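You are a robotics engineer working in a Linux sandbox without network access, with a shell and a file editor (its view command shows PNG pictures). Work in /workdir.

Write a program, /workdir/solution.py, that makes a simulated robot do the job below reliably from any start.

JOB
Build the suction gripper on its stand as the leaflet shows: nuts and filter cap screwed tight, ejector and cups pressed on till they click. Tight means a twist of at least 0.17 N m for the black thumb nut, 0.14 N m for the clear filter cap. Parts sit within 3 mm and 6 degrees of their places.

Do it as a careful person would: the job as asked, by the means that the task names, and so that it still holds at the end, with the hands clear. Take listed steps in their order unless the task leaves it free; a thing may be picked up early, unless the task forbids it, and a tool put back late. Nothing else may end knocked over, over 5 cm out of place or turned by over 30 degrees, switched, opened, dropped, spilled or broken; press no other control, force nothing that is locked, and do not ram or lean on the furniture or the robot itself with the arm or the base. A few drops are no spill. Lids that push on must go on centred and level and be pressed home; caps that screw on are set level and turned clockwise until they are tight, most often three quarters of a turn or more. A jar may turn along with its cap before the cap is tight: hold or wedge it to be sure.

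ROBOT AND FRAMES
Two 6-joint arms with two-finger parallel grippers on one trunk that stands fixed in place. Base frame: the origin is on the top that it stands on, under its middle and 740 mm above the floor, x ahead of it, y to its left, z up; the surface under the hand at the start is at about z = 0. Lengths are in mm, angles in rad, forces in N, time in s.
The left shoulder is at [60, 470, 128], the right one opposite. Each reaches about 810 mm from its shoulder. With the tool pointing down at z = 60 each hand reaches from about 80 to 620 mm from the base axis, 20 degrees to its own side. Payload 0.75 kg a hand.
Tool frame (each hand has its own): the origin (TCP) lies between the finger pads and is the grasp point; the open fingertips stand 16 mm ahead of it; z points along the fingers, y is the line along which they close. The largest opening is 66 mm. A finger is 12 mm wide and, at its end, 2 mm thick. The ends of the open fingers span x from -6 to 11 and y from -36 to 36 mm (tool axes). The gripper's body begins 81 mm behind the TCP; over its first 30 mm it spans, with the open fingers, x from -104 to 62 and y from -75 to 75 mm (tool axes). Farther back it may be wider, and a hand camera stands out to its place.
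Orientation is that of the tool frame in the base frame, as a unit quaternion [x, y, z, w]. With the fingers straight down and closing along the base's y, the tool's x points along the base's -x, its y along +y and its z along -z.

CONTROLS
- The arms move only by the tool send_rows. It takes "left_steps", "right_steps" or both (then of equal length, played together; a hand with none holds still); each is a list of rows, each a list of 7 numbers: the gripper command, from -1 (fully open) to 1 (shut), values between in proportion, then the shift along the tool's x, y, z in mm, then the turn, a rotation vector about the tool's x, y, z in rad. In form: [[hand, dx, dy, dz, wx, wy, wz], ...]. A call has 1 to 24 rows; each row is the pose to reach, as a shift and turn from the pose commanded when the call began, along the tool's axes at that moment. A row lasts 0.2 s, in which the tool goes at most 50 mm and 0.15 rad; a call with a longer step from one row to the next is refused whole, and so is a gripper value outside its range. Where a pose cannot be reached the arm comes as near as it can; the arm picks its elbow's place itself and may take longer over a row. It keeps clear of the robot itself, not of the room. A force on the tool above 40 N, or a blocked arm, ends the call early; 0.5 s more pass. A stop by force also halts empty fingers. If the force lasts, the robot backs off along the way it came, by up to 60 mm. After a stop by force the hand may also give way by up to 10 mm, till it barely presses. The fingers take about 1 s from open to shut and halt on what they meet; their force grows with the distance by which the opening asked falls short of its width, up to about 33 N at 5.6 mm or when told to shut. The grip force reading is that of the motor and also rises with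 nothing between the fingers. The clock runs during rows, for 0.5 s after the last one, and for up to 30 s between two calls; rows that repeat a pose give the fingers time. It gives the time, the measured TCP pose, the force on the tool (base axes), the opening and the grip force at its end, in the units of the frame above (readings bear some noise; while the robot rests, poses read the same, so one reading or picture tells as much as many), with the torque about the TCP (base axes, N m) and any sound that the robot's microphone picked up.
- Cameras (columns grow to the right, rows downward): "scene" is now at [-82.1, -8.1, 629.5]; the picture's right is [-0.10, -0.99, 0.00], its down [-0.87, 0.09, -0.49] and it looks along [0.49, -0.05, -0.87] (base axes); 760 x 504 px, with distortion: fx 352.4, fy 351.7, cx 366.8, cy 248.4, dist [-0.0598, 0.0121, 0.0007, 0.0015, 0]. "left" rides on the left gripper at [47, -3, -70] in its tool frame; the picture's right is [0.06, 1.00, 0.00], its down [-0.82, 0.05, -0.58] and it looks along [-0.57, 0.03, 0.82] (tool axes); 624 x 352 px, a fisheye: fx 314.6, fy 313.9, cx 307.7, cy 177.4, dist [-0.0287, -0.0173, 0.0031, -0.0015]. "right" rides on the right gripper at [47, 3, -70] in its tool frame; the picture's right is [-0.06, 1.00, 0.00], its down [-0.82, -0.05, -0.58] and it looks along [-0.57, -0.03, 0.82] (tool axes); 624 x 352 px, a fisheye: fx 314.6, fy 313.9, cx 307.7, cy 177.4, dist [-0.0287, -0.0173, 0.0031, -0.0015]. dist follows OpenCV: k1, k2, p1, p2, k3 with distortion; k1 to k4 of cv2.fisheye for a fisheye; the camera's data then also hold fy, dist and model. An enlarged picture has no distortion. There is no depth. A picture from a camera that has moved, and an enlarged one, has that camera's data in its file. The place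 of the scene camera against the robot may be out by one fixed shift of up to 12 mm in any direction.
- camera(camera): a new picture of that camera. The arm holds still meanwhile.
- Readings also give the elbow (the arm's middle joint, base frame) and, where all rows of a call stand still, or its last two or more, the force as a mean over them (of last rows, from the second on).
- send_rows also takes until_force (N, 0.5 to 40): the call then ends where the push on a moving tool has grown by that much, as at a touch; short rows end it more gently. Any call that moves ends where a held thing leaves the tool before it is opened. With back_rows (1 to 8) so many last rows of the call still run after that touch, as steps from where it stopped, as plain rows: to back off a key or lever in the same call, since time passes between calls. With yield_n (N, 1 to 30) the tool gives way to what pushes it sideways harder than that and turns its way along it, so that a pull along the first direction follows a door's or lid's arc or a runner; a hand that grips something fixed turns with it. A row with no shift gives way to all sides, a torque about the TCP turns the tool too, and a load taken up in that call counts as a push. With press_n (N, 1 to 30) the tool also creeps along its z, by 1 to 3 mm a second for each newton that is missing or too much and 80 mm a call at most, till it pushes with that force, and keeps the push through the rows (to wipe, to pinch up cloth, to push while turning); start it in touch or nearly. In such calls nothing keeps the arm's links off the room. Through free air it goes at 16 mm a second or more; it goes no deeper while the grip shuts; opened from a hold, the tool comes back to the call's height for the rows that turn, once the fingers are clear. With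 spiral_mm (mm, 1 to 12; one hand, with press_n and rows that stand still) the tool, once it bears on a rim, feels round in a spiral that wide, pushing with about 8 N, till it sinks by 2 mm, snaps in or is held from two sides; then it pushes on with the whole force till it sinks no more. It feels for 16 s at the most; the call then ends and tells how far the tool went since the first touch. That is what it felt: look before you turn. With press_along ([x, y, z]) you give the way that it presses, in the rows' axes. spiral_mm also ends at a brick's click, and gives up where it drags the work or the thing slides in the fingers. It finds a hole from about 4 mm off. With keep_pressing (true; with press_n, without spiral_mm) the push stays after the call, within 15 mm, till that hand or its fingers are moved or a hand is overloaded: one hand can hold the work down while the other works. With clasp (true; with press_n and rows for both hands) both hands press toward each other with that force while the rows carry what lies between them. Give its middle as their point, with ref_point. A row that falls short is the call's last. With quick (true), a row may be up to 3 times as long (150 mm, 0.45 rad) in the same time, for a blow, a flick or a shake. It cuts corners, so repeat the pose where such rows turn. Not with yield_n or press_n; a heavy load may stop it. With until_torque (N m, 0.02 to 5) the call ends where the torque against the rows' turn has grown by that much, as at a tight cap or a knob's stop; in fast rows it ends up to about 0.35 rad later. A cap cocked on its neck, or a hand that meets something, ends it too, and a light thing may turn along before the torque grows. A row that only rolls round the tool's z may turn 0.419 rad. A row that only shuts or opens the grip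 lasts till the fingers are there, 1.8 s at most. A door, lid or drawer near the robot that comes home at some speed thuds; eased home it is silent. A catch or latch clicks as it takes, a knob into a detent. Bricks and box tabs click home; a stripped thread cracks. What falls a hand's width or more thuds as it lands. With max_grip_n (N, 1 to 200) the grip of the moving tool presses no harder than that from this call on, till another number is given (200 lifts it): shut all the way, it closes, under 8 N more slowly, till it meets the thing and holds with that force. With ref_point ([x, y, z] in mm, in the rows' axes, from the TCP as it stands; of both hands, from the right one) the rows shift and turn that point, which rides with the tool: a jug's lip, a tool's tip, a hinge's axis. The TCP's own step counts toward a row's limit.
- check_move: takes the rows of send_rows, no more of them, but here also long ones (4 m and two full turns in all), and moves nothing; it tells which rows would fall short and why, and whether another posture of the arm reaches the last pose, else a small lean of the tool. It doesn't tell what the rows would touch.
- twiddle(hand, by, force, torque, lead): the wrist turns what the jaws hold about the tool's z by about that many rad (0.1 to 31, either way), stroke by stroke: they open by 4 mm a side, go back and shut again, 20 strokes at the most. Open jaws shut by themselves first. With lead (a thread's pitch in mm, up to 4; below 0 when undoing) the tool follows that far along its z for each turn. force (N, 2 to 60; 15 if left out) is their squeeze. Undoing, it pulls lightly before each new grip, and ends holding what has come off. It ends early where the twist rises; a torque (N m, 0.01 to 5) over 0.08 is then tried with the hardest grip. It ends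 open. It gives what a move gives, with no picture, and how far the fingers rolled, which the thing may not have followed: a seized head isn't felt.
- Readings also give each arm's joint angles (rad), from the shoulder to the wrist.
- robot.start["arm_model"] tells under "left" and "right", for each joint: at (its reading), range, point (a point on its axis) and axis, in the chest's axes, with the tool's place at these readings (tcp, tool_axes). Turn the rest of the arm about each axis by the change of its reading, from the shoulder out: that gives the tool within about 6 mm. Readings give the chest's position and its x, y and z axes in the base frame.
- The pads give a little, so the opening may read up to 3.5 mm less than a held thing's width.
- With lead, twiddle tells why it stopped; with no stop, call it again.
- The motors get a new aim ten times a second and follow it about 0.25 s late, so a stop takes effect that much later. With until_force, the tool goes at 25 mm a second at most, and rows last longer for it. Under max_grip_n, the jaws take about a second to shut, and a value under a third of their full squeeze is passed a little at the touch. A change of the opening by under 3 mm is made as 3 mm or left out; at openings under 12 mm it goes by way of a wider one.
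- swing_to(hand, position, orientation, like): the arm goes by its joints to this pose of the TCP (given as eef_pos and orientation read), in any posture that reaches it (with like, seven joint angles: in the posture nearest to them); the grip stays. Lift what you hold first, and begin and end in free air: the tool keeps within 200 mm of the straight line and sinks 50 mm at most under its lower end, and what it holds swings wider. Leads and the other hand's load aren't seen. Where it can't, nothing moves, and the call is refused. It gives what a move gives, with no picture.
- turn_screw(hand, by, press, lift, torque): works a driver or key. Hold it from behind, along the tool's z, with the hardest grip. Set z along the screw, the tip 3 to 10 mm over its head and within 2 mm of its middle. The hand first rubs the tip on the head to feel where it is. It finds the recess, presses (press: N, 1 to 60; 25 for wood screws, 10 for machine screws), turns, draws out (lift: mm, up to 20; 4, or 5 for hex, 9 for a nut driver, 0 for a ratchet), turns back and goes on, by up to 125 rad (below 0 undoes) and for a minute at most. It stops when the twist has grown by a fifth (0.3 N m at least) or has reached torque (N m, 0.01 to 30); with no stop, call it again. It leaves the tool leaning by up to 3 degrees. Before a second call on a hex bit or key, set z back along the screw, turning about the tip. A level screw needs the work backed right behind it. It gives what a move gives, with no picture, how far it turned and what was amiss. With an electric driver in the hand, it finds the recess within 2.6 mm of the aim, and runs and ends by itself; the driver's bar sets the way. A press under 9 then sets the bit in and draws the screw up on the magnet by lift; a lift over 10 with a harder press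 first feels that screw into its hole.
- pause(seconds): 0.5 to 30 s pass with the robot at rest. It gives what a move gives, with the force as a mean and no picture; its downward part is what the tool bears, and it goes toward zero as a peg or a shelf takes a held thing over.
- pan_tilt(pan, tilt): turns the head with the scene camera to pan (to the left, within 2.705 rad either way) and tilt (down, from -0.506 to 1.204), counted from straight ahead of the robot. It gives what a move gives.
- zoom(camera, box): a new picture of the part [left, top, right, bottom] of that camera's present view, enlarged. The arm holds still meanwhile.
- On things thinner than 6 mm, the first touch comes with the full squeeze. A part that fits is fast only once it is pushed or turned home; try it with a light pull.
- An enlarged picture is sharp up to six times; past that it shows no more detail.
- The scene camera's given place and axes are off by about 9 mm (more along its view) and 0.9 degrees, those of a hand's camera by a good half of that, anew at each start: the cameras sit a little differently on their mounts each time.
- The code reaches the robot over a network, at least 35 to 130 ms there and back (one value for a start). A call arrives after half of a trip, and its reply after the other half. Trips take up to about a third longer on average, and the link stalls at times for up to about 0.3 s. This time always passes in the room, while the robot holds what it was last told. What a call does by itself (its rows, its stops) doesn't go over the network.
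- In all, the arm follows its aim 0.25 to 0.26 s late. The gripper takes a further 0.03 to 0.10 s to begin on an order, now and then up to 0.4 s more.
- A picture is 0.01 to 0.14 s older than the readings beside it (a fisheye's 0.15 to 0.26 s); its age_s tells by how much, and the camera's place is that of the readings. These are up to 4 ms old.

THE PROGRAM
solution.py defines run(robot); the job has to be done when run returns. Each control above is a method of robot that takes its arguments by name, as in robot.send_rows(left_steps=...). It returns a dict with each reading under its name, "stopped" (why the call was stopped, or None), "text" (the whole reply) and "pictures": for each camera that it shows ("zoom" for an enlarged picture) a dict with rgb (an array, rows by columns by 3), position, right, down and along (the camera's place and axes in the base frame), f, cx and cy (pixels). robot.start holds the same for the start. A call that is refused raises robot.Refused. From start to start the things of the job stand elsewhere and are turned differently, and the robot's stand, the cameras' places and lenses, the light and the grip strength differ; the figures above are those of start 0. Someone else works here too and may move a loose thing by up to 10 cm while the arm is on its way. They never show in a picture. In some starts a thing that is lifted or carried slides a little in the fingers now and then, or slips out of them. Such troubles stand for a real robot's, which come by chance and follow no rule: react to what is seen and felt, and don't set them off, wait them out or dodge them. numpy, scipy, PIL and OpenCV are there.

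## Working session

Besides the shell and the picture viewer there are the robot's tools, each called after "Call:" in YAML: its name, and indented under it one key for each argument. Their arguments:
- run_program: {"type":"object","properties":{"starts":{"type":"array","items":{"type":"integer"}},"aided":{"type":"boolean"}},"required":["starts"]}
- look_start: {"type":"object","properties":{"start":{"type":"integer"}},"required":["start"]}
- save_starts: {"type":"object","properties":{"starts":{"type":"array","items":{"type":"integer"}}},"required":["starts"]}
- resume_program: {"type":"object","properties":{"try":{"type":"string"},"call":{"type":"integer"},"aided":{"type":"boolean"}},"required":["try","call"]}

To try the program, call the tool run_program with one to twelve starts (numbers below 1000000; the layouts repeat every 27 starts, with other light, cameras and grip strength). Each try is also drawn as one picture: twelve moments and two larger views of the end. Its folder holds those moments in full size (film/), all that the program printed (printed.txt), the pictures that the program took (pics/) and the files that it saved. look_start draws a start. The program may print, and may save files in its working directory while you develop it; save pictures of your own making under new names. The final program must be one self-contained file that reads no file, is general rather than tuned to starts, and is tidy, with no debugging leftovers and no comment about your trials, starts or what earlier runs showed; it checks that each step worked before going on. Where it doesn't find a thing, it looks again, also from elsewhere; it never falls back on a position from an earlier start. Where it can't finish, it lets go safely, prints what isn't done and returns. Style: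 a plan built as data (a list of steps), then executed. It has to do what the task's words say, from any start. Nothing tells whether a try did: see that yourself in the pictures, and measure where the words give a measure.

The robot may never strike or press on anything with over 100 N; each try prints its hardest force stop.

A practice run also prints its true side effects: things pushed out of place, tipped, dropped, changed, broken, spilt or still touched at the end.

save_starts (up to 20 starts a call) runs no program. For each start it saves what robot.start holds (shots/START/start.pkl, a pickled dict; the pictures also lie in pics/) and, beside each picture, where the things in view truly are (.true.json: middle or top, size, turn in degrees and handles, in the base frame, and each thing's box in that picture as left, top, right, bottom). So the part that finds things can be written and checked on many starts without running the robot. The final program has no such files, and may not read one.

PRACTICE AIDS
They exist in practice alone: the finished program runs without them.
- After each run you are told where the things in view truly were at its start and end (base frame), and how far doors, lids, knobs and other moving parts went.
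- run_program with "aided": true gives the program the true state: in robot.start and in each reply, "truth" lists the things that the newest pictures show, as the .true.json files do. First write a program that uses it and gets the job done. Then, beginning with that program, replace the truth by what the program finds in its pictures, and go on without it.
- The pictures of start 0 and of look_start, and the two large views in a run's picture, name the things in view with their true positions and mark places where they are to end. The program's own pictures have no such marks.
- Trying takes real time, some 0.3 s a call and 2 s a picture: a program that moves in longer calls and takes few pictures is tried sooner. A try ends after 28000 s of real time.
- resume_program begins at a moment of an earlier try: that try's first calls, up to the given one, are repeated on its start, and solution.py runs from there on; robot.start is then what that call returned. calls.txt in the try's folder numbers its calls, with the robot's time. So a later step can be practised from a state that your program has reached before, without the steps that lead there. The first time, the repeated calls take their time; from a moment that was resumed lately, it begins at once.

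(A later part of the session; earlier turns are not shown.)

```bash
cd /workdir; cat src/00_head.py src/10_geometry.py src/20_solids.py src/30_views.py
```

```text
"""Builds the suction gripper on its stand, as its leaflet shows.

The head camera surveys the bench and the hand cameras correct the arms' readings. Each part is found by fitting
its drawing to the pictures, stood up if it lies, measured in the fingers, lined up by sight and then pushed or
screwed home. PLAN, at the end, lists the steps; each is checked before the next one begins.
"""
import itertools

import cv2
import numpy as np
from scipy.linalg import block_diag
from scipy.spatial import ConvexHull
from scipy.spatial.transform import Rotation

DEGREE = np.pi / 180
# ---------------------------------------------------------------- rigid motions

UP = np.array([0.0, 0.0, 1.0])


def rot(vector):
    return cv2.Rodrigues(np.asarray(vector, float))[0]


def rot_x(angle):
    return rot([angle, 0.0, 0.0])


def rot_y(angle):
    return rot([0.0, angle, 0.0])


def rot_z(angle):
    return rot([0.0, 0.0, angle])


def turn_of(matrix):
    return Rotation.from_matrix(matrix[:3, :3]).as_rotvec()


def frame(turn=None, place=(0.0, 0.0, 0.0)):
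    pose = np.eye(4)
    if turn is not None:
        pose[:3, :3] = turn
    pose[:3, 3] = place
    return pose


def shift(x=0.0, y=0.0, z=0.0):
    return frame(None, (x, y, z))


def inverse(pose):
    return frame(pose[:3, :3].T, -pose[:3, :3].T @ pose[:3, 3])


def apply(pose, points):
    return np.asarray(points, float) @ pose[:3, :3].T + pose[:3, 3]


def nudged(pose, step):
    """The pose after a small shift and turn along its own axes."""
    return pose @ frame(rot(step[3:]), step[:3])


def offset(pose, origin):
    """Shift and turn from origin to pose, along the axes of origin."""
    relative = inverse(origin) @ pose
    return np.r_[relative[:3, 3], turn_of(relative)]


def gap(pose, origin):
    """Shift and turn from origin to pose, along the base's axes."""
    return np.r_[pose[:3, 3] - origin[:3, 3], turn_of(pose[:3, :3] @ origin[:3, :3].T)]


def unit(vectors):
    vectors = np.asarray(vectors, float)
    return vectors / np.maximum(np.linalg.norm(vectors, axis=-1, keepdims=True), 1e-9)


def norm(vector):
    return float(np.linalg.norm(vector))


def wrap(angle):
    return (angle + np.pi) % (2 * np.pi) - np.pi


def angle_between(a, b):
    return float(np.arccos(np.clip(unit(a) @ unit(b), -1, 1)))


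def swing(a, b):
    """The shortest turn that takes direction a to direction b."""
    axis = np.cross(a, b)
    if norm(axis) < 1e-9:
        axis = np.cross(a, [0.6, 0.8, 0.01])
    return rot(unit(axis) * angle_between(a, b))


def heading(vector):
    return float(np.arctan2(vector[1], vector[0]))
# ---------------------------------------------------------------- solids and their edges

PAINTS = ("plain", "red", "yellow", "blue", "pink", "dark", "light")


class Prism:
    """A convex solid, given by its corners."""

    def __init__(self, corners, paint="plain"):
        self.paint = PAINTS.index(paint)
        self.corners = np.array(corners, float)
        hull = ConvexHull(self.corners)
        planes = hull.equations
        self.planes = planes[np.unique(planes.round(3), axis=0, return_index=True)[1]]
        self.lines = []
        for face, neighbours in enumerate(hull.neighbors):
            for other in neighbours[neighbours > face]:
                if planes[face, :3] @ planes[other, :3] < 0.97:
                    a, b = np.intersect1d(hull.simplices[face], hull.simplices[other])
                    self.lines.append((self.corners[a], self.corners[b], planes[face], planes[other]))

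    def edges(self, eye, step):
        for a, b, one, other in self.lines:
            facing = [plane[:3] @ eye + plane[3] > 0 for plane in (one, other)]
            if any(facing):
                yield line_edge(a, b, unit(one[:3] + other[:3]), step, 0 if all(facing) else self.paint)

    def hides(self, points, rays):
        height = points @ self.planes[:, :3].T + self.planes[:, 3]
        rate = rays @ self.planes[:, :3].T
        cut = -height / np.where(np.abs(rate) < 1e-9, 1e-9, rate)
        enter = np.where(rate <= -1e-9, cut, 0).max(1)
        return np.maximum(enter, 0) < np.where(rate > -1e-9, cut, 1).min(1)

    def distance(self, points):
        return (points @ self.planes[:, :3].T + self.planes[:, 3]).max(1)

    def skin(self, step):
        low, high = self.corners.min(0), self.corners.max(0)
        axes = [np.linspace(a, b, int((b - a) / step) + 2) for a, b in zip(low, high)]
        grid = np.stack(np.meshgrid(*axes), -1).reshape(-1, 3)
        return np.vstack([grid[np.abs(self.distance(grid) + 0.1 * step) < 0.11 * step], self.corners])


def block(x, y, z, paint="plain"):
    return Prism([(a, b, c) for a in x for b in y for c in z], paint)


class Lathe:
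    """A solid of revolution about an upright axis; its outline is a rising list of (radius, height)."""

    def __init__(self, outline, paint="plain", at=(0.0, 0.0), drawn=True):
        self.paint, self.drawn = PAINTS.index(paint), drawn
        self.outline = np.array(outline, float)
        self.at = np.r_[at, 0.0]
        low, high = self.outline[:-1], self.outline[1:]
        rising = high[:, 1] - low[:, 1] > 1e-3
        self.low, self.high = low[rising], high[rising]
        self.slope = (self.high[:, 0] - self.low[:, 0]) / (self.high[:, 1] - self.low[:, 1])
        along = unit(high - low)
        self.normals = np.vstack([[0, -1], np.c_[along[:, 1], -along[:, 0]], [0, 1]])

    def edges(self, eye, step):
        if not self.drawn:
            return
        eye = eye - self.at
        for (radius, z), below, above in zip(self.outline, self.normals, self.normals[1:]):
            if below @ above < 0.9:
                points, tangents, radial = circle(radius, z, step)
                sight = eye - points
                facing = [(radial * sight).sum(1) * n[0] + sight[:, 2] * n[1] > 0 for n in (below, above)]
                out = unit(below + above)
                seen = facing[0] | facing[1]
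                paint = np.where(facing[0] & facing[1], 0, self.paint)
                yield points[seen] + self.at, tangents[seen], (radial * out[0] + UP * out[1])[seen], paint[seen]
        away, bearing = max(np.hypot(eye[0], eye[1]), 1e-6), heading(eye)
        for low, high, slope in zip(self.low, self.high, self.slope):
            cosine = (low[0] + slope * (eye[2] - low[1])) / away
            if abs(cosine) < 1:
                for side in (-1, 1):
                    angle = bearing + side * np.arccos(cosine)
                    radial = np.array([np.cos(angle), np.sin(angle), 0.0])
                    a, b = (self.at + radial * r + UP * z for r, z in (low, high))
                    yield line_edge(a, b, unit(radial - UP * slope), step, self.paint)

    def hides(self, points, rays):
        points = points - self.at
        climb = np.where(np.abs(rays[:, 2:]) < 1e-6, 1e-6, rays[:, 2:])
        a, b = (self.low[:, 1] - points[:, 2:]) / climb, (self.high[:, 1] - points[:, 2:]) / climb
        first, last = np.maximum(np.minimum(a, b), 0), np.minimum(np.maximum(a, b), 1)
        radius, growth = self.low[:, 0] + self.slope * (points[:, 2:] - self.low[:, 1]), self.slope * climb
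        square = (rays[:, :2] ** 2).sum(1)[:, None] - growth ** 2
        linear = (rays[:, :2] * points[:, :2]).sum(1)[:, None] - radius * growth
        fixed = (points[:, :2] ** 2).sum(1)[:, None] - radius ** 2
        nearest = np.clip(-linear / np.maximum(square, 1e-9), first, last)
        least = np.min([square * t * t + 2 * linear * t + fixed for t in (first, last, nearest)], 0)
        return ((least < 0) & (first < last)).any(1)

    def skin(self, step):
        rings = []
        closed = np.vstack([[0.5, self.outline[0, 1]], self.outline, [0.5, self.outline[-1, 1]]])
        for a, b in zip(closed, closed[1:]):
            for share in np.linspace(0, 1, int(norm(b - a) / step) + 1, endpoint=False):
                rings.append(circle(*(a + share * (b - a)), step)[0])
        return np.vstack(rings) + self.at


class Opening:
    """The rim of a round hole or a square pocket in a level face."""

    def __init__(self, at, size, paint="plain", facing=1):
        self.at, self.size, self.paint, self.facing = np.array(at, float), size, PAINTS.index(paint), facing

    def edges(self, eye, step):
        if (eye[2] - self.at[2]) * self.facing < 0.15 * norm(eye - self.at):
            return
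        lift = UP * self.facing * 0.3
        if np.isscalar(self.size):
            points, tangents, radial = circle(self.size, 0.0, step / 1.5)
            yield points + self.at, tangents, unit(lift - radial), np.full(len(points), self.paint)
        else:
            corners = np.array([[1, 1, 0], [-1, 1, 0], [-1, -1, 0], [1, -1, 0]]) * np.r_[self.size, 0]
            for a, b in zip(corners, np.roll(corners, -1, 0)):
                yield line_edge(a + self.at, b + self.at, unit(lift - unit(a + b)), step, self.paint)


def circle(radius, z, step):
    angles = np.linspace(0, 2 * np.pi, max(8, int(2 * np.pi * radius / step)), endpoint=False)
    radial = np.c_[np.cos(angles), np.sin(angles), np.zeros(len(angles))]
    return radial * radius + UP * z, np.c_[-radial[:, 1], radial[:, 0], radial[:, 2]], radial


def line_edge(a, b, out, step, paint):
    count = max(1, int(norm(b - a) / step))
    shares = (np.arange(count)[:, None] + 0.5) / count
    return a + shares * (b - a), np.tile(unit(b - a), (count, 1)), np.tile(out, (count, 1)), np.full(count, paint)


class Shape:
    """A rigid thing made of solids and openings."""

    def __init__(self, *pieces, spacing=5.0):
        self.pieces = pieces
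        self.solids = [piece for piece in pieces if not isinstance(piece, Opening)]
        self.skin = np.vstack([solid.skin(spacing) for solid in self.solids])
        self.low, self.high = self.skin.min(0), self.skin.max(0)
        self.middle = (self.low + self.high) / 2
        self.radius = float(np.linalg.norm(self.skin - self.middle, axis=1).max())

    def edges(self, eye, step):
        """Points, tangents, outward directions and paints of the edges that face the eye."""
        found = [edge for piece in self.pieces for edge in piece.edges(eye, step)]
        return [np.concatenate(column) for column in zip(*found)]

    def hides(self, points, eye):
        rays = eye - points
        share = np.clip(((self.middle - points) * rays).sum(1) / (rays ** 2).sum(1), 0, 1)
        near = np.linalg.norm(points + share[:, None] * rays - self.middle, axis=1) < self.radius + 1
        hidden = np.zeros(len(points), bool)
        if near.any():
            hidden[near] = np.any([solid.hides(points[near], rays[near]) for solid in self.solids], 0)
        return hidden


class Body:
    """A shape at a pose."""

    def __init__(self, shape, pose):
        self.shape, self.pose = shape, pose

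    @property
    def middle(self):
        return apply(self.pose, self.shape.middle)

    @property
    def skin(self):
        return apply(self.pose, self.shape.skin)
# ---------------------------------------------------------------- pictures and model fitting


class View:
    """An enlarged (pinhole) picture, with the pose of its camera in the base frame."""

    def __init__(self, picture, pose, balance=(1.0, 1.0, 1.0), covers=()):
        self.rgb = picture["rgb"].astype(np.float32) * np.float32(balance)
        self.f, self.centre = picture["f"], np.array([picture["cx"], picture["cy"]])
        self.size = np.array(self.rgb.shape[1::-1])
        self.pose, self.covers = pose, list(covers)
        self.tone = cv2.GaussianBlur(np.sqrt(self.rgb + 4), (0, 0), 0.8)
        self.maps = {}

    def project(self, points):
        local = apply(inverse(self.pose), points)
        return local[..., :2] / np.maximum(local[..., 2:], 1e-3) * self.f + self.centre

    def rays(self, pixels):
        flat = (np.asarray(pixels, float) - self.centre) / self.f
        return np.concatenate([flat, np.ones_like(flat[..., :1])], -1) @ self.pose[:3, :3].T

    def on_level(self, pixels, z):
        rays = self.rays(pixels)
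        return self.pose[:3, 3] + rays * (z - self.pose[2, 3]) / np.minimum(rays[..., 2:], -1e-3)

    def scale(self, point):
        """Pixels per mm at this point."""
        return self.f / max(apply(inverse(self.pose), point)[2], 20.0)

    def holds(self, pixels, margin=3):
        return ((pixels > margin) & (pixels < self.size - 1 - margin)).all(-1)

    def paint(self, name):
        """How much each pixel looks like this paint, from 0 to 1."""
        if name not in self.maps:
            r, g, b = cv2.split(np.log(cv2.GaussianBlur(self.rgb, (0, 0), 1.0) + 6))
            brightness = (r + g + b) / 3
            level = np.log(BENCH_GREY)
            measure = {
                "red": lambda: np.minimum((r - g - 0.62) / 0.3, (r - b - 0.55) / 0.3),
                "yellow": lambda: np.minimum.reduce([(g - b - 0.36) / 0.3, (r - b - 0.4) / 0.3, (0.62 - r + g) / 0.2]),
                "blue": lambda: (b - r - 0.42) / 0.3,
                "pink": lambda: np.minimum.reduce([(r - g - 0.14) / 0.2, (b - g + 0.04) / 0.1, (0.75 - r + g) / 0.2]),
                "dark": lambda: np.minimum((level - 0.55 - brightness) / 0.4, (0.16 - np.abs(g - r)) / 0.16 + 0.2),
                "light": lambda: np.minimum.reduce([(brightness - level + 0.45) / 0.3, (0.08 - g + (r + b) / 2) / 0.08,
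                                                    (0.17 - np.abs(r - g)) / 0.1]),
                "bench": lambda: np.minimum((g - (r + b) / 2 - 0.07) / 0.08, (g - r - 0.05) / 0.08),
            }[name]()
            self.maps[name] = np.clip(measure + 0.5, 0, 1)
        return self.maps[name]

    def edges(self, body, others=(), step=6.0):
        """The body's edges that this view should show: local points, pixels, outward normals, paints."""
        eye = self.pose[:3, 3]
        local_eye = apply(inverse(body.pose), eye)
        spacing = max(step / self.scale(body.middle), body.shape.radius / 90)
        points, tangents, outs, paints = body.shape.edges(local_eye, spacing)
        world = apply(body.pose, points)
        pixels = self.project(world)
        keep = np.flatnonzero(self.holds(pixels))
        keep = keep[~body.shape.hides((points + 0.25 * outs)[keep], local_eye)]
        lifted = apply(body.pose, points + 0.25 * outs)
        for other in (*others, *self.covers):
            if other is not body and len(keep):
                back = inverse(other.pose)
                keep = keep[~other.shape.hides(apply(back, lifted[keep]), apply(back, eye))]
        along = self.project(world[keep] + 0.1 * tangents[keep] @ body.pose[:3, :3].T) - pixels[keep]
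        normals = unit(along[:, ::-1] * [1, -1])
        outward = ((self.project(lifted[keep]) - pixels[keep]) * normals).sum(1)
        return points[keep], pixels[keep], normals * np.where(outward < 0, -1, 1)[:, None], paints[keep]

    def sample(self, image, pixels):
        pixels = pixels.astype(np.float32)
        return cv2.remap(image, pixels[..., 0], pixels[..., 1], cv2.INTER_LINEAR, borderMode=cv2.BORDER_REPLICATE)

    def steps_across(self, pixels, normals, reach):
        """The three clearest steps in tone along each normal: their offsets and strengths."""
        offsets = np.arange(-reach - 2, reach + 3.0)
        line = pixels[:, None] + offsets[:, None] * normals[:, None]
        aside = (normals[:, ::-1] * [1, -1])[:, None] * 1.3
        tones = sum(self.sample(self.tone, line + k * aside) for k in (-1, 0, 1)) / 3
        slope = np.linalg.norm(tones[:, 2:] - tones[:, :-2], axis=2) / 2
        before, middle, after = slope[:, :-2], slope[:, 1:-1], slope[:, 2:]
        peaks = np.where((middle >= before) & (middle > after), middle, 0)
        place = offsets[2:-2] + 0.5 * (before - after) / np.minimum(before - 2 * middle + after, -1e-6)
        best = np.argsort(-peaks, 1)[:, :3]
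        strength = np.take_along_axis(peaks, best, 1)
        strength[(strength < FAINTEST_EDGE) | (strength < 0.25 * strength[:, :1])] = 0
        return np.take_along_axis(place, best, 1), strength


BENCH_GREY = 140.0
FAINTEST_EDGE = 0.09


def stiffness(spread):
    """Information matrix of independent spreads (mm, mm, mm, degrees, degrees, degrees)."""
    return np.diag(1 / (np.array(spread, float) * [1, 1, 1, DEGREE, DEGREE, DEGREE]) ** 2)


def fit(views, bodies, free, others=(), reaches=(10, 5, 3)):
    """Move the free bodies and views until the bodies' edges lie on the edges in the pictures.

    free maps a body or view to the information matrix, along its own axes, that ties it to its present pose.
    Returns the share of each body's edges that were matched, and the joint information matrix.
    """
    movers = list(free)
    anchors = [mover.pose.copy() for mover in movers]
    prior = block_diag(*free.values())
    information, matched = prior, {}
    for reach in reaches:
        marks = []
        for view in views:
            for body in bodies:
                points, pixels, normals, _ = view.edges(body, (*bodies, *others))
                if len(points):
                    places, strengths = view.steps_across(pixels, normals, reach)
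                    levels = (pixels * normals).sum(1)[:, None] + places
                    marks.append((view, body, points, normals, levels, strengths))
        for width in np.geomspace(reach * 1.3, max(reach * 0.45, 1.4), 5):
            information = prior.copy()
            pull = prior @ np.concatenate([offset(m.pose, a) for m, a in zip(movers, anchors)])
            matched = {body: np.zeros(2) for body in bodies}
            for view, body, points, normals, levels, strengths in marks:
                relative = inverse(view.pose) @ body.pose
                local = apply(relative, points)
                flat = local[:, :2] / local[:, 2:]
                misses = ((flat * view.f + view.centre) * normals).sum(1)[:, None] - levels
                trust = np.clip(1 - (misses / width) ** 2, 0, 1) ** 2 * np.minimum(strengths / 0.35, 1)
                pick = trust.argmax(1)[:, None]
                miss, weight = (np.take_along_axis(v, pick, 1)[:, 0] for v in (misses, trust))
                matched[body] += ((weight > 0) & (np.abs(miss) < 1.2)).sum(), len(points)
                slope = np.c_[normals, -(normals * flat).sum(1)] * view.f / local[:, 2:]
                rows = np.zeros((len(points), 6 * len(movers)))
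                if body in free:
                    own, k = slope @ relative[:3, :3], 6 * movers.index(body)
                    rows[:, k:k + 6] = np.c_[own, np.cross(points, own)]
                if view in free:
                    k = 6 * movers.index(view)
                    rows[:, k:k + 6] = -np.c_[slope, np.cross(local, slope)]
                weight = weight / (0.35 * width) ** 2 * min(1, 80 / max(weight.sum(), 1))
                information += rows.T @ (rows * weight[:, None])
                pull += rows.T @ (miss * weight)
            step = -np.linalg.solve(information, pull)
            for k, mover in enumerate(movers):
                mover.pose = nudged(mover.pose, step[6 * k:6 * k + 6])
    return {body: hits / max(total, 12) for body, (hits, total) in matched.items()}, information
```

```bash
cd /workdir; cat src/kin0.py exp/base0.py tools/lib.py tools/mont.py exp/e6.py
```

```text
import numpy as np, time, pickle
from scipy.spatial.transform import Rotation as Rot
def rotv(w): return Rot.from_rotvec(w).as_matrix()
def logr(R): return Rot.from_matrix(R).as_rotvec()
def frame(R=None,p=(0,0,0)):
    T=np.eye(4)
    if R is not None: T[:3,:3]=R
    T[:3,3]=p
    return T
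def inv(T): return frame(T[:3,:3].T,-T[:3,:3].T@T[:3,3])
def rx(a): c,s=np.cos(a),np.sin(a); return np.array([[1,0,0],[0,c,-s],[0,s,c]])
def ry(a): c,s=np.cos(a),np.sin(a); return np.array([[c,0,s],[0,1,0],[-s,0,c]])
def rz(a): c,s=np.cos(a),np.sin(a); return np.array([[c,-s,0],[s,c,0],[0,0,1]])
def down(yaw): return rz(yaw)@np.diag([-1.,1,-1])
SH={'left':np.array([60.,470,128]),'right':np.array([60.,-470,128])}
SIGN={'left':np.array([-1.,1,1,-1,1,-1]),'right':np.ones(6)}
TOOL=ry(np.pi/2)
def chain(h,q):
    R=rz(q[0]); P=[SH[h]]; A=[R[:,2]]
    R=R@ry(q[1]); P.append(SH[h]); A.append(R[:,1])
    p=SH[h]+R@[59.55,0,300]; R=R@ry(q[2]-np.pi/2); P.append(p); A.append(R[:,1])
    p=p+R@[300.,0,0]; R=R@rx(q[3]); P.append(p); A.append(R[:,0])
    R=R@ry(q[4]); P.append(p); A.append(R[:,1])
    R=R@rx(q[5]); P.append(p); A.append(R[:,0])
    return frame(R@TOOL,p+R@[199.75,0,0]),np.array(P),np.array(A)
def fk(h,q): return chain(h,q)[0]
def jac(h,q):
    T,P,A=chain(h,q); return np.vstack([np.cross(A,T[:3,3]-P).T,A.T])
def perr(T,M): return np.r_[T[:3,3]-M[:3,3],logr(T[:3,:3]@M[:3,:3].T)]
def ik(h,T,q):
    q=np.array(q,float)
    for i in range(60):
        d=np.linalg.solve(jac(h,q),perr(T,fk(h,q))); m=np.abs(d).max()
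        q+=d*min(1,0.3/max(m,1e-9))
        if m<1e-8: break
    return q
def pose(r,h): return frame(Rot.from_quat(r[h+'_orientation']).as_matrix(),r[h+'_eef_pos'])
def rawq(r,h): return np.delete(r[h+'_joint angles'],2)*SIGN[h]
def readq(r,h):
    q=rawq(r,h); W=np.r_[[1/0.06]*3,[1/0.0006]*3]
    A=np.vstack([jac(h,q)*W[:,None],np.eye(6)/0.0004]); b=np.r_[perr(pose(r,h),fk(h,q))*W,np.zeros(6)]
    return q+np.linalg.lstsq(A,b,rcond=None)[0]
class Rig:
    def __init__(s,robot):
        s.robot=robot; s.log=[]; s.r=robot.start
        s.qc={h:readq(robot.start,h) for h in SH}; s.g={h:-1 for h in SH}
        s.npic=0
    def keep(s,tag,r,**kw):
        d={k:v for k,v in r.items() if k not in('pictures',)}
        d['pics']={k:{a:b for a,b in v.items() if a!='rgb'} for k,v in r['pictures'].items()}
        d.update(tag=tag,qc={h:s.qc[h].copy() for h in SH},**kw); s.log.append(d)
    def rows(s,h,qs,g):
        T=inv(fk(h,s.qc[h])); out=[]
        for q in qs:
            D=T@fk(h,q); out.append([g,*D[:3,3],*logr(D[:3,:3])])
        return out
    def send(s,paths,tag='',**kw):
        a={h+'_steps':s.rows(h,qs,s.g[h]) for h,qs in paths.items()}
        r=s.robot.send_rows(**a,**kw)
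        for h,qs in paths.items(): s.qc[h]=np.array(qs[-1])
        if r['stopped']:
            print('STOP',tag,r['stopped'])
            for h in paths: s.qc[h]=readq(r,h)
        s.r=r; s.keep(tag,r); return r
    def goto(s,targets,hold=0,tag='goto',step=30,**kw):
        P={}; n=1
        for h,T in targets.items():
            e=perr(T,fk(h,s.qc[h])); n=max(n,int(max(np.linalg.norm(e[:3])/step,np.linalg.norm(e[3:])/0.14))+1)
        for h,T in targets.items():
            T0=fk(h,s.qc[h]); e=perr(T,T0); q=s.qc[h]; P[h]=[]
            for k in range(1,n+1):
                q=ik(h,frame(rotv(e[3:]*k/n)@T0[:3,:3],T0[:3,3]+e[:3]*k/n),q); P[h].append(q)
            P[h]+=[q]*hold
        n+=hold
        for i in range(0,n,24): r=s.send({h:v[i:i+24] for h,v in P.items()},tag,**kw)
        return r
    def pic(s,c,box=None,tag=''):
        r=s.robot.camera(camera=c) if box is None else s.robot.zoom(camera=c,box=[float(b) for b in box])
        p=list(r['pictures'].values())[0]
        import cv2
        name='p%03d.png'%s.npic; s.npic+=1
        cv2.imwrite(name,np.ascontiguousarray(p['rgb'][:,:,::-1]))
        s.log.append(dict(tag='pic',note=tag,cam=c,box=box,file=name,meta={a:b for a,b in p.items() if a!='rgb'},truth=r.get('truth'),r={k:v for k,v in s.r.items() if k not in('pictures','truth')},qc={h:s.qc[h].copy() for h in SH}))
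        return p
    def save(s): pickle.dump(s.log,open('log.pkl','wb'))
import glob, pickle, sys, os, time
_upto=os.environ.get('UPTO','99')
for _f in sorted(glob.glob('/workdir/src/[0-9][0-9]_*.py')):
    if os.path.basename(_f)[:2]<=_upto: exec(compile(open(_f).read(),_f,'exec'))
np.set_printoptions(linewidth=200,suppress=True,precision=2)
def load_pics(run):
    L=pickle.load(open(f'/workdir/runs/{run}/log.pkl','rb'))
    out={}
    for e in L:
        if e['tag']=='pic':
            e['path']=f'/workdir/runs/{run}/'+e['file']; out[int(e['file'][1:4])]=e
    return out
def campose(m):
    return frame(Rotation.from_matrix(np.c_[m['right'],m['down'],m['along']]).as_matrix(),m['position'])
def mkview(e,**kw):
    p=dict(e['meta']); p['rgb']=cv2.imread(e['path'])[:,:,::-1]
    v=View(p,campose(p),**kw); v.e=e; return v
def overlay(view,bodies,others=(),k=1,gain=1.0):
    im=np.clip(view.rgb[:,:,::-1]*gain,0,255).astype(np.uint8).copy()
    if k!=1: im=cv2.resize(im,None,fx=k,fy=k,interpolation=cv2.INTER_CUBIC)
    for b in bodies:
        P,uv,n,pt=view.edges(b,(*bodies,*others))
        if not len(P): continue
        pl,st=view.steps_across(uv,n,3); ok=((np.abs(pl)<1.2)&(st>0)).any(1)
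        for u,o in zip(uv,ok): cv2.circle(im,tuple((((u+0.5)*k-0.5)*16).astype(int)),20,(0,255,0) if o else (255,0,255),-1,cv2.LINE_AA,4)
    return im
def montage(ims,cols,path='/tmp/a.png',w=None):
    if w: ims=[cv2.resize(i,(w,int(i.shape[0]*w/i.shape[1])),interpolation=cv2.INTER_AREA) for i in ims]
    h=max(i.shape[0] for i in ims); w=max(i.shape[1] for i in ims)
    M=np.zeros((h*((len(ims)+cols-1)//cols),w*cols,3),np.uint8)
    for k,i in enumerate(ims): M[h*(k//cols):h*(k//cols)+i.shape[0],w*(k%cols):w*(k%cols)+i.shape[1]]=i
    cv2.imwrite(path,M)
import sys
from PIL import Image, ImageDraw
import os
out=sys.argv[1]; cols=int(sys.argv[2]); w=int(sys.argv[3]); fs=sys.argv[4:]
ims=[Image.open(f).convert('RGB') for f in fs]
ims=[im.resize((w,int(im.height*w/im.width)),Image.LANCZOS) for im in ims]
h=max(im.height for im in ims)
M=Image.new('RGB',(w*cols,h*((len(ims)+cols-1)//cols)))
for i,im in enumerate(ims):
    ImageDraw.Draw(im).text((3,3),os.path.basename(fs[i]),fill=(255,255,0)); M.paste(im,(w*(i%cols),h*(i//cols)))
M.save(out)
def tilted(yaw,tilt,roll=0): return down(np.radians(yaw))@ry(np.radians(tilt))@rx(np.radians(roll))
BAND=np.array([5.5,12,10,4.5,4,5])/1000
def run(robot):
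    R=Rig(robot); rng=np.random.default_rng(1)
    try:
        R.goto({'right':frame(down(0),[380,-440,250]),'left':frame(down(0),[380,470,250])},hold=2)
        def look(h,target,yaw,tilt,dist,half,tag,n=1):
            Rt=tilted(yaw,tilt); d=np.array([-0.33,0,0.944]); cam=np.array([47,0,-70.])
            p=np.array(target)-Rt@(cam+d*dist); C=fk(h,R.qc[h])
            R.goto({h:frame(C[:3,:3],C[:3,3]*[1,1,0]+[0,0,150])})
            R.goto({h:frame(Rt,[p[0],p[1],150])}); R.goto({h:frame(Rt,p)},hold=3)
            pic=R.pic(h,None,tag); im=pic['rgb']
            v=np.c_[pic['right'],pic['down'],pic['along']].T@(np.array(target)-pic['position'])
            u=pic['cx']+pic['f']*v[0]/v[2]; w=pic['cy']+pic['f']*v[1]/v[2]
            R.pic(h,np.clip([u-half,max(w-half,0),u+half,max(w-half,0)+2*half],0,[624,352,624,352]),tag)
        look('right',[378,-38,28],50,-35,150,90,'plunger')
        look('right',[410,-103,28],70,-40,150,90,'plunger')
        look('right',[470,-174,18],30,-35,140,80,'cap')
        look('right',[470,-174,18],30,15,140,80,'cap')
        look('right',[394,-463,11],-20,-5,130,70,'filter')
        look('right',[204,-49,8],60,-35,130,70,'nut')
        R.goto({'right':frame(down(0),[200,-200,150])}); look('right',[95,-278,9],-51,20,150,110,'ejector')
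        look('right',[280,-40,30],0,-20,140,110,'stand')
        R.goto({'right':frame(down(0),[280,-120,170])})
        for g in (1,0.5,0,-1):
            R.g['right']=g; R.goto({'right':frame(down(0),[150,-150,150])},hold=6); R.pic('right',[132,0,492,352],'fingers')
        for k in range(18):
            p=rng.uniform([190,-190,110],[290,20,190]); y=rng.uniform(-30,110); t=rng.uniform(-30,25); ro=rng.uniform(-10,10)
            R.goto({'right':frame(tilted(y,t,ro),p)},hold=2); R.pic('right',[60,0,564,352],'cal')
        R.goto({'right':frame(tilted(0,10),[270,-20,110])},hold=2)
        for scale in (0,0.8,1.2,1.8):
            for k in range(8):
                q=ik('right',frame(tilted(0,10),np.array([270,-20,110])+rng.uniform(-3,3,3)),R.qc['right'])
                A=scale*BAND*[1,1,-1,1,1,1]
                R.send({'right':[q+A*(-1)**i for i in range(8)]+[q+A*0.5,q]},'dith%.1f'%scale)
                R.pic('right',[132,0,492,352],'dith%.1f'%scale)
    finally: R.save()
```

```bash
cd /workdir; ls runs/009_start0 | head -80; ls runs/009_start0/pics | head; python tools/mont.py /tmp/a.png 2 760 runs/009_start0/p001.png runs/009_start0/p002.png runs/009_start0/p005.png runs/009_start0/p006.png; cat shots/0/pics/000_scene.true.json | head -c 3500
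```

```text
calls.txt
film
film.png
log.pkl
p000.png
p001.png
p002.png
p003.png
p004.png
p005.png
p006.png
p007.png
p008.png
p009.png
p010.png
p011.png
p012.png
p013.png
p014.png
p015.png
p016.png
p017.png
p018.png
p019.png
p020.png
p021.png
p022.png
p023.png
p024.png
p025.png
p026.png
p027.png
p028.png
p029.png
p030.png
p031.png
p032.png
p033.png
p034.png
p035.png
p036.png
p037.png
p038.png
p039.png
p040.png
p041.png
pics
printed.txt
solution.py
000_left.json
000_left.png
000_right.json
000_right.png
000_scene.json
000_scene.png
002_scene.json
002_scene.png
003_zoom.json
003_zoom.png
{"time_s": 0.0, "things": [{"name": "blue manifold", "centre": [228.0, 283.0, 23.0], "size": [242.0, 56.0, 46.0], "yaw": -70.0, "tilt": 0, "foot_top_z": [0.0, 46.0], "box": [125, 236, 260, 315]}, {"name": "keeper plate", "centre": [372.0, 337.0, 16.0], "size": [148.0, 52.0, 8.0], "yaw": -95.0, "tilt": 0, "foot_top_z": [12.0, 20.0], "box": [139, 200, 215, 223]}, {"name": "white filter", "centre": [394.0, -463.0, 11.0], "size": [14.0, 14.0, 22.0], "yaw": 176.0, "tilt": 0, "foot_top_z": [0.0, 22.0], "box": [539, 172, 549, 183]}, {"name": "brass plunger", "centre": [378.0, -38.0, 28.0], "size": [16.0, 16.0, 55.0], "yaw": 132.0, "tilt": 0, "foot_top_z": [0.0, 55.0], "box": [352, 183, 359, 201]}, {"name": "brass plunger", "centre": [69.0, -18.0, 28.0], "size": [16.0, 16.0, 55.0], "yaw": -166.0, "tilt": 0, "foot_top_z": [0.0, 55.0], "box": [353, 334, 363, 347]}, {"name": "brass plunger", "centre": [410.0, -103.0, 28.0], "size": [16.0, 16.0, 55.0], "yaw": -139.0, "tilt": 0, "foot_top_z": [0.0, 55.0], "box": [380, 169, 387, 187]}, {"name": "brass plunger", "centre": [275.0, -398.0, 28.0], "size": [16.0, 16.0, 55.0], "yaw": -137.0, "tilt": 0, "foot_top_z": [0.0, 55.0], "box": [529, 211, 544, 228]},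 {"name": "black thumb nut", "centre": [186.0, -165.0, 8.0], "size": [24.0, 24.0, 15.0], "yaw": 23.0, "tilt": 0, "foot_top_z": [0.0, 15.0], "box": [424, 266, 437, 280]}, {"name": "black thumb nut", "centre": [204.0, -49.0, 8.0], "size": [24.0, 24.0, 15.0], "yaw": 32.0, "tilt": 0, "foot_top_z": [0.0, 15.0], "box": [362, 264, 375, 277]}, {"name": "clear filter cap", "centre": [470.0, -174.0, 18.0], "size": [33.0, 33.0, 36.0], "yaw": 10.0, "tilt": 0, "foot_top_z": [0.0, 36.0], "box": [403, 148, 420, 169]}, {"name": "vacuum ejector", "centre": [95.0, -278.0, 9.0], "size": [18.0, 40.0, 56.0], "yaw": -141.0, "tilt": 90, "foot_top_z": [0.0, 18.0], "box": [484, 297, 521, 330]}, {"name": "red suction cup", "centre": [201.0, -1.0, 10.0], "size": [22.0, 22.0, 27.0], "yaw": 153.0, "tilt": 88, "foot_top_z": [-1.0, 22.0], "box": [337, 264, 352, 281]}, {"name": "red suction cup", "centre": [331.0, -416.0, 10.0], "size": [22.0, 22.0, 27.0], "yaw": 6.0, "tilt": 88, "foot_top_z": [-1.0, 22.0], "box": [527, 195, 541, 210]}, {"name": "red suction cup", "centre": [213.0, -123.0, 10.0], "size": [22.0, 22.0, 27.0], "yaw": -35.0, "tilt": 88, "foot_top_z": [-1.0, 22.0], "box": [398, 255, 413, 272]}, {"name": "red suction cup", "centre": [159.0, -59.0, 10.0], "size": [22.0, 22.0, 27.0], "yaw": -91.0, "tilt": 88, "foot_top_z": [-1.0, 22.0], "box": [369, 286, 384, 298]}, {"name": "keeper rest", "centre": [372.0, 337.0, 6.0], "size": [120.0, 34.0, 12.0], "yaw": -95.0, "tilt": 0, "foot_top_z": [0.0, 12.0]}]}
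```

View /tmp/a.png

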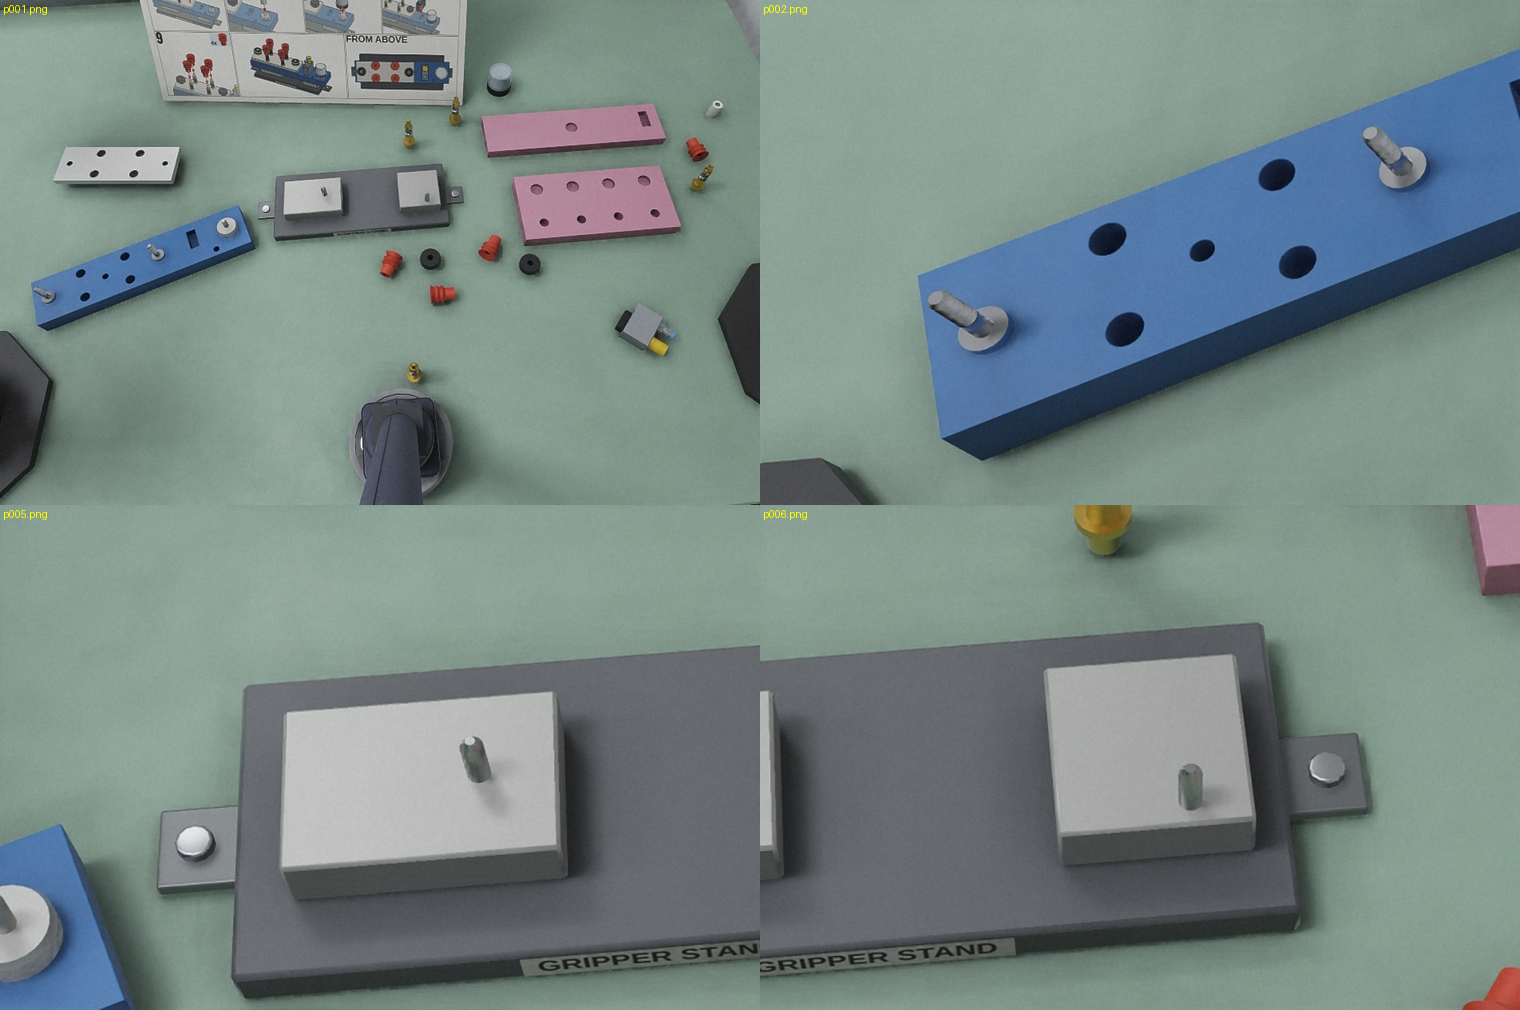

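```bash
cd /workdir; R=runs/009_start0; python tools/mont.py /tmp/a.png 3 560 $R/p010.png $R/p012.png $R/p014.png $R/p016.png $R/p018.png $R/p020.png $R/p003.png $R/p004.png runs/010_start0/p015.png
```

```text
(no output)
```

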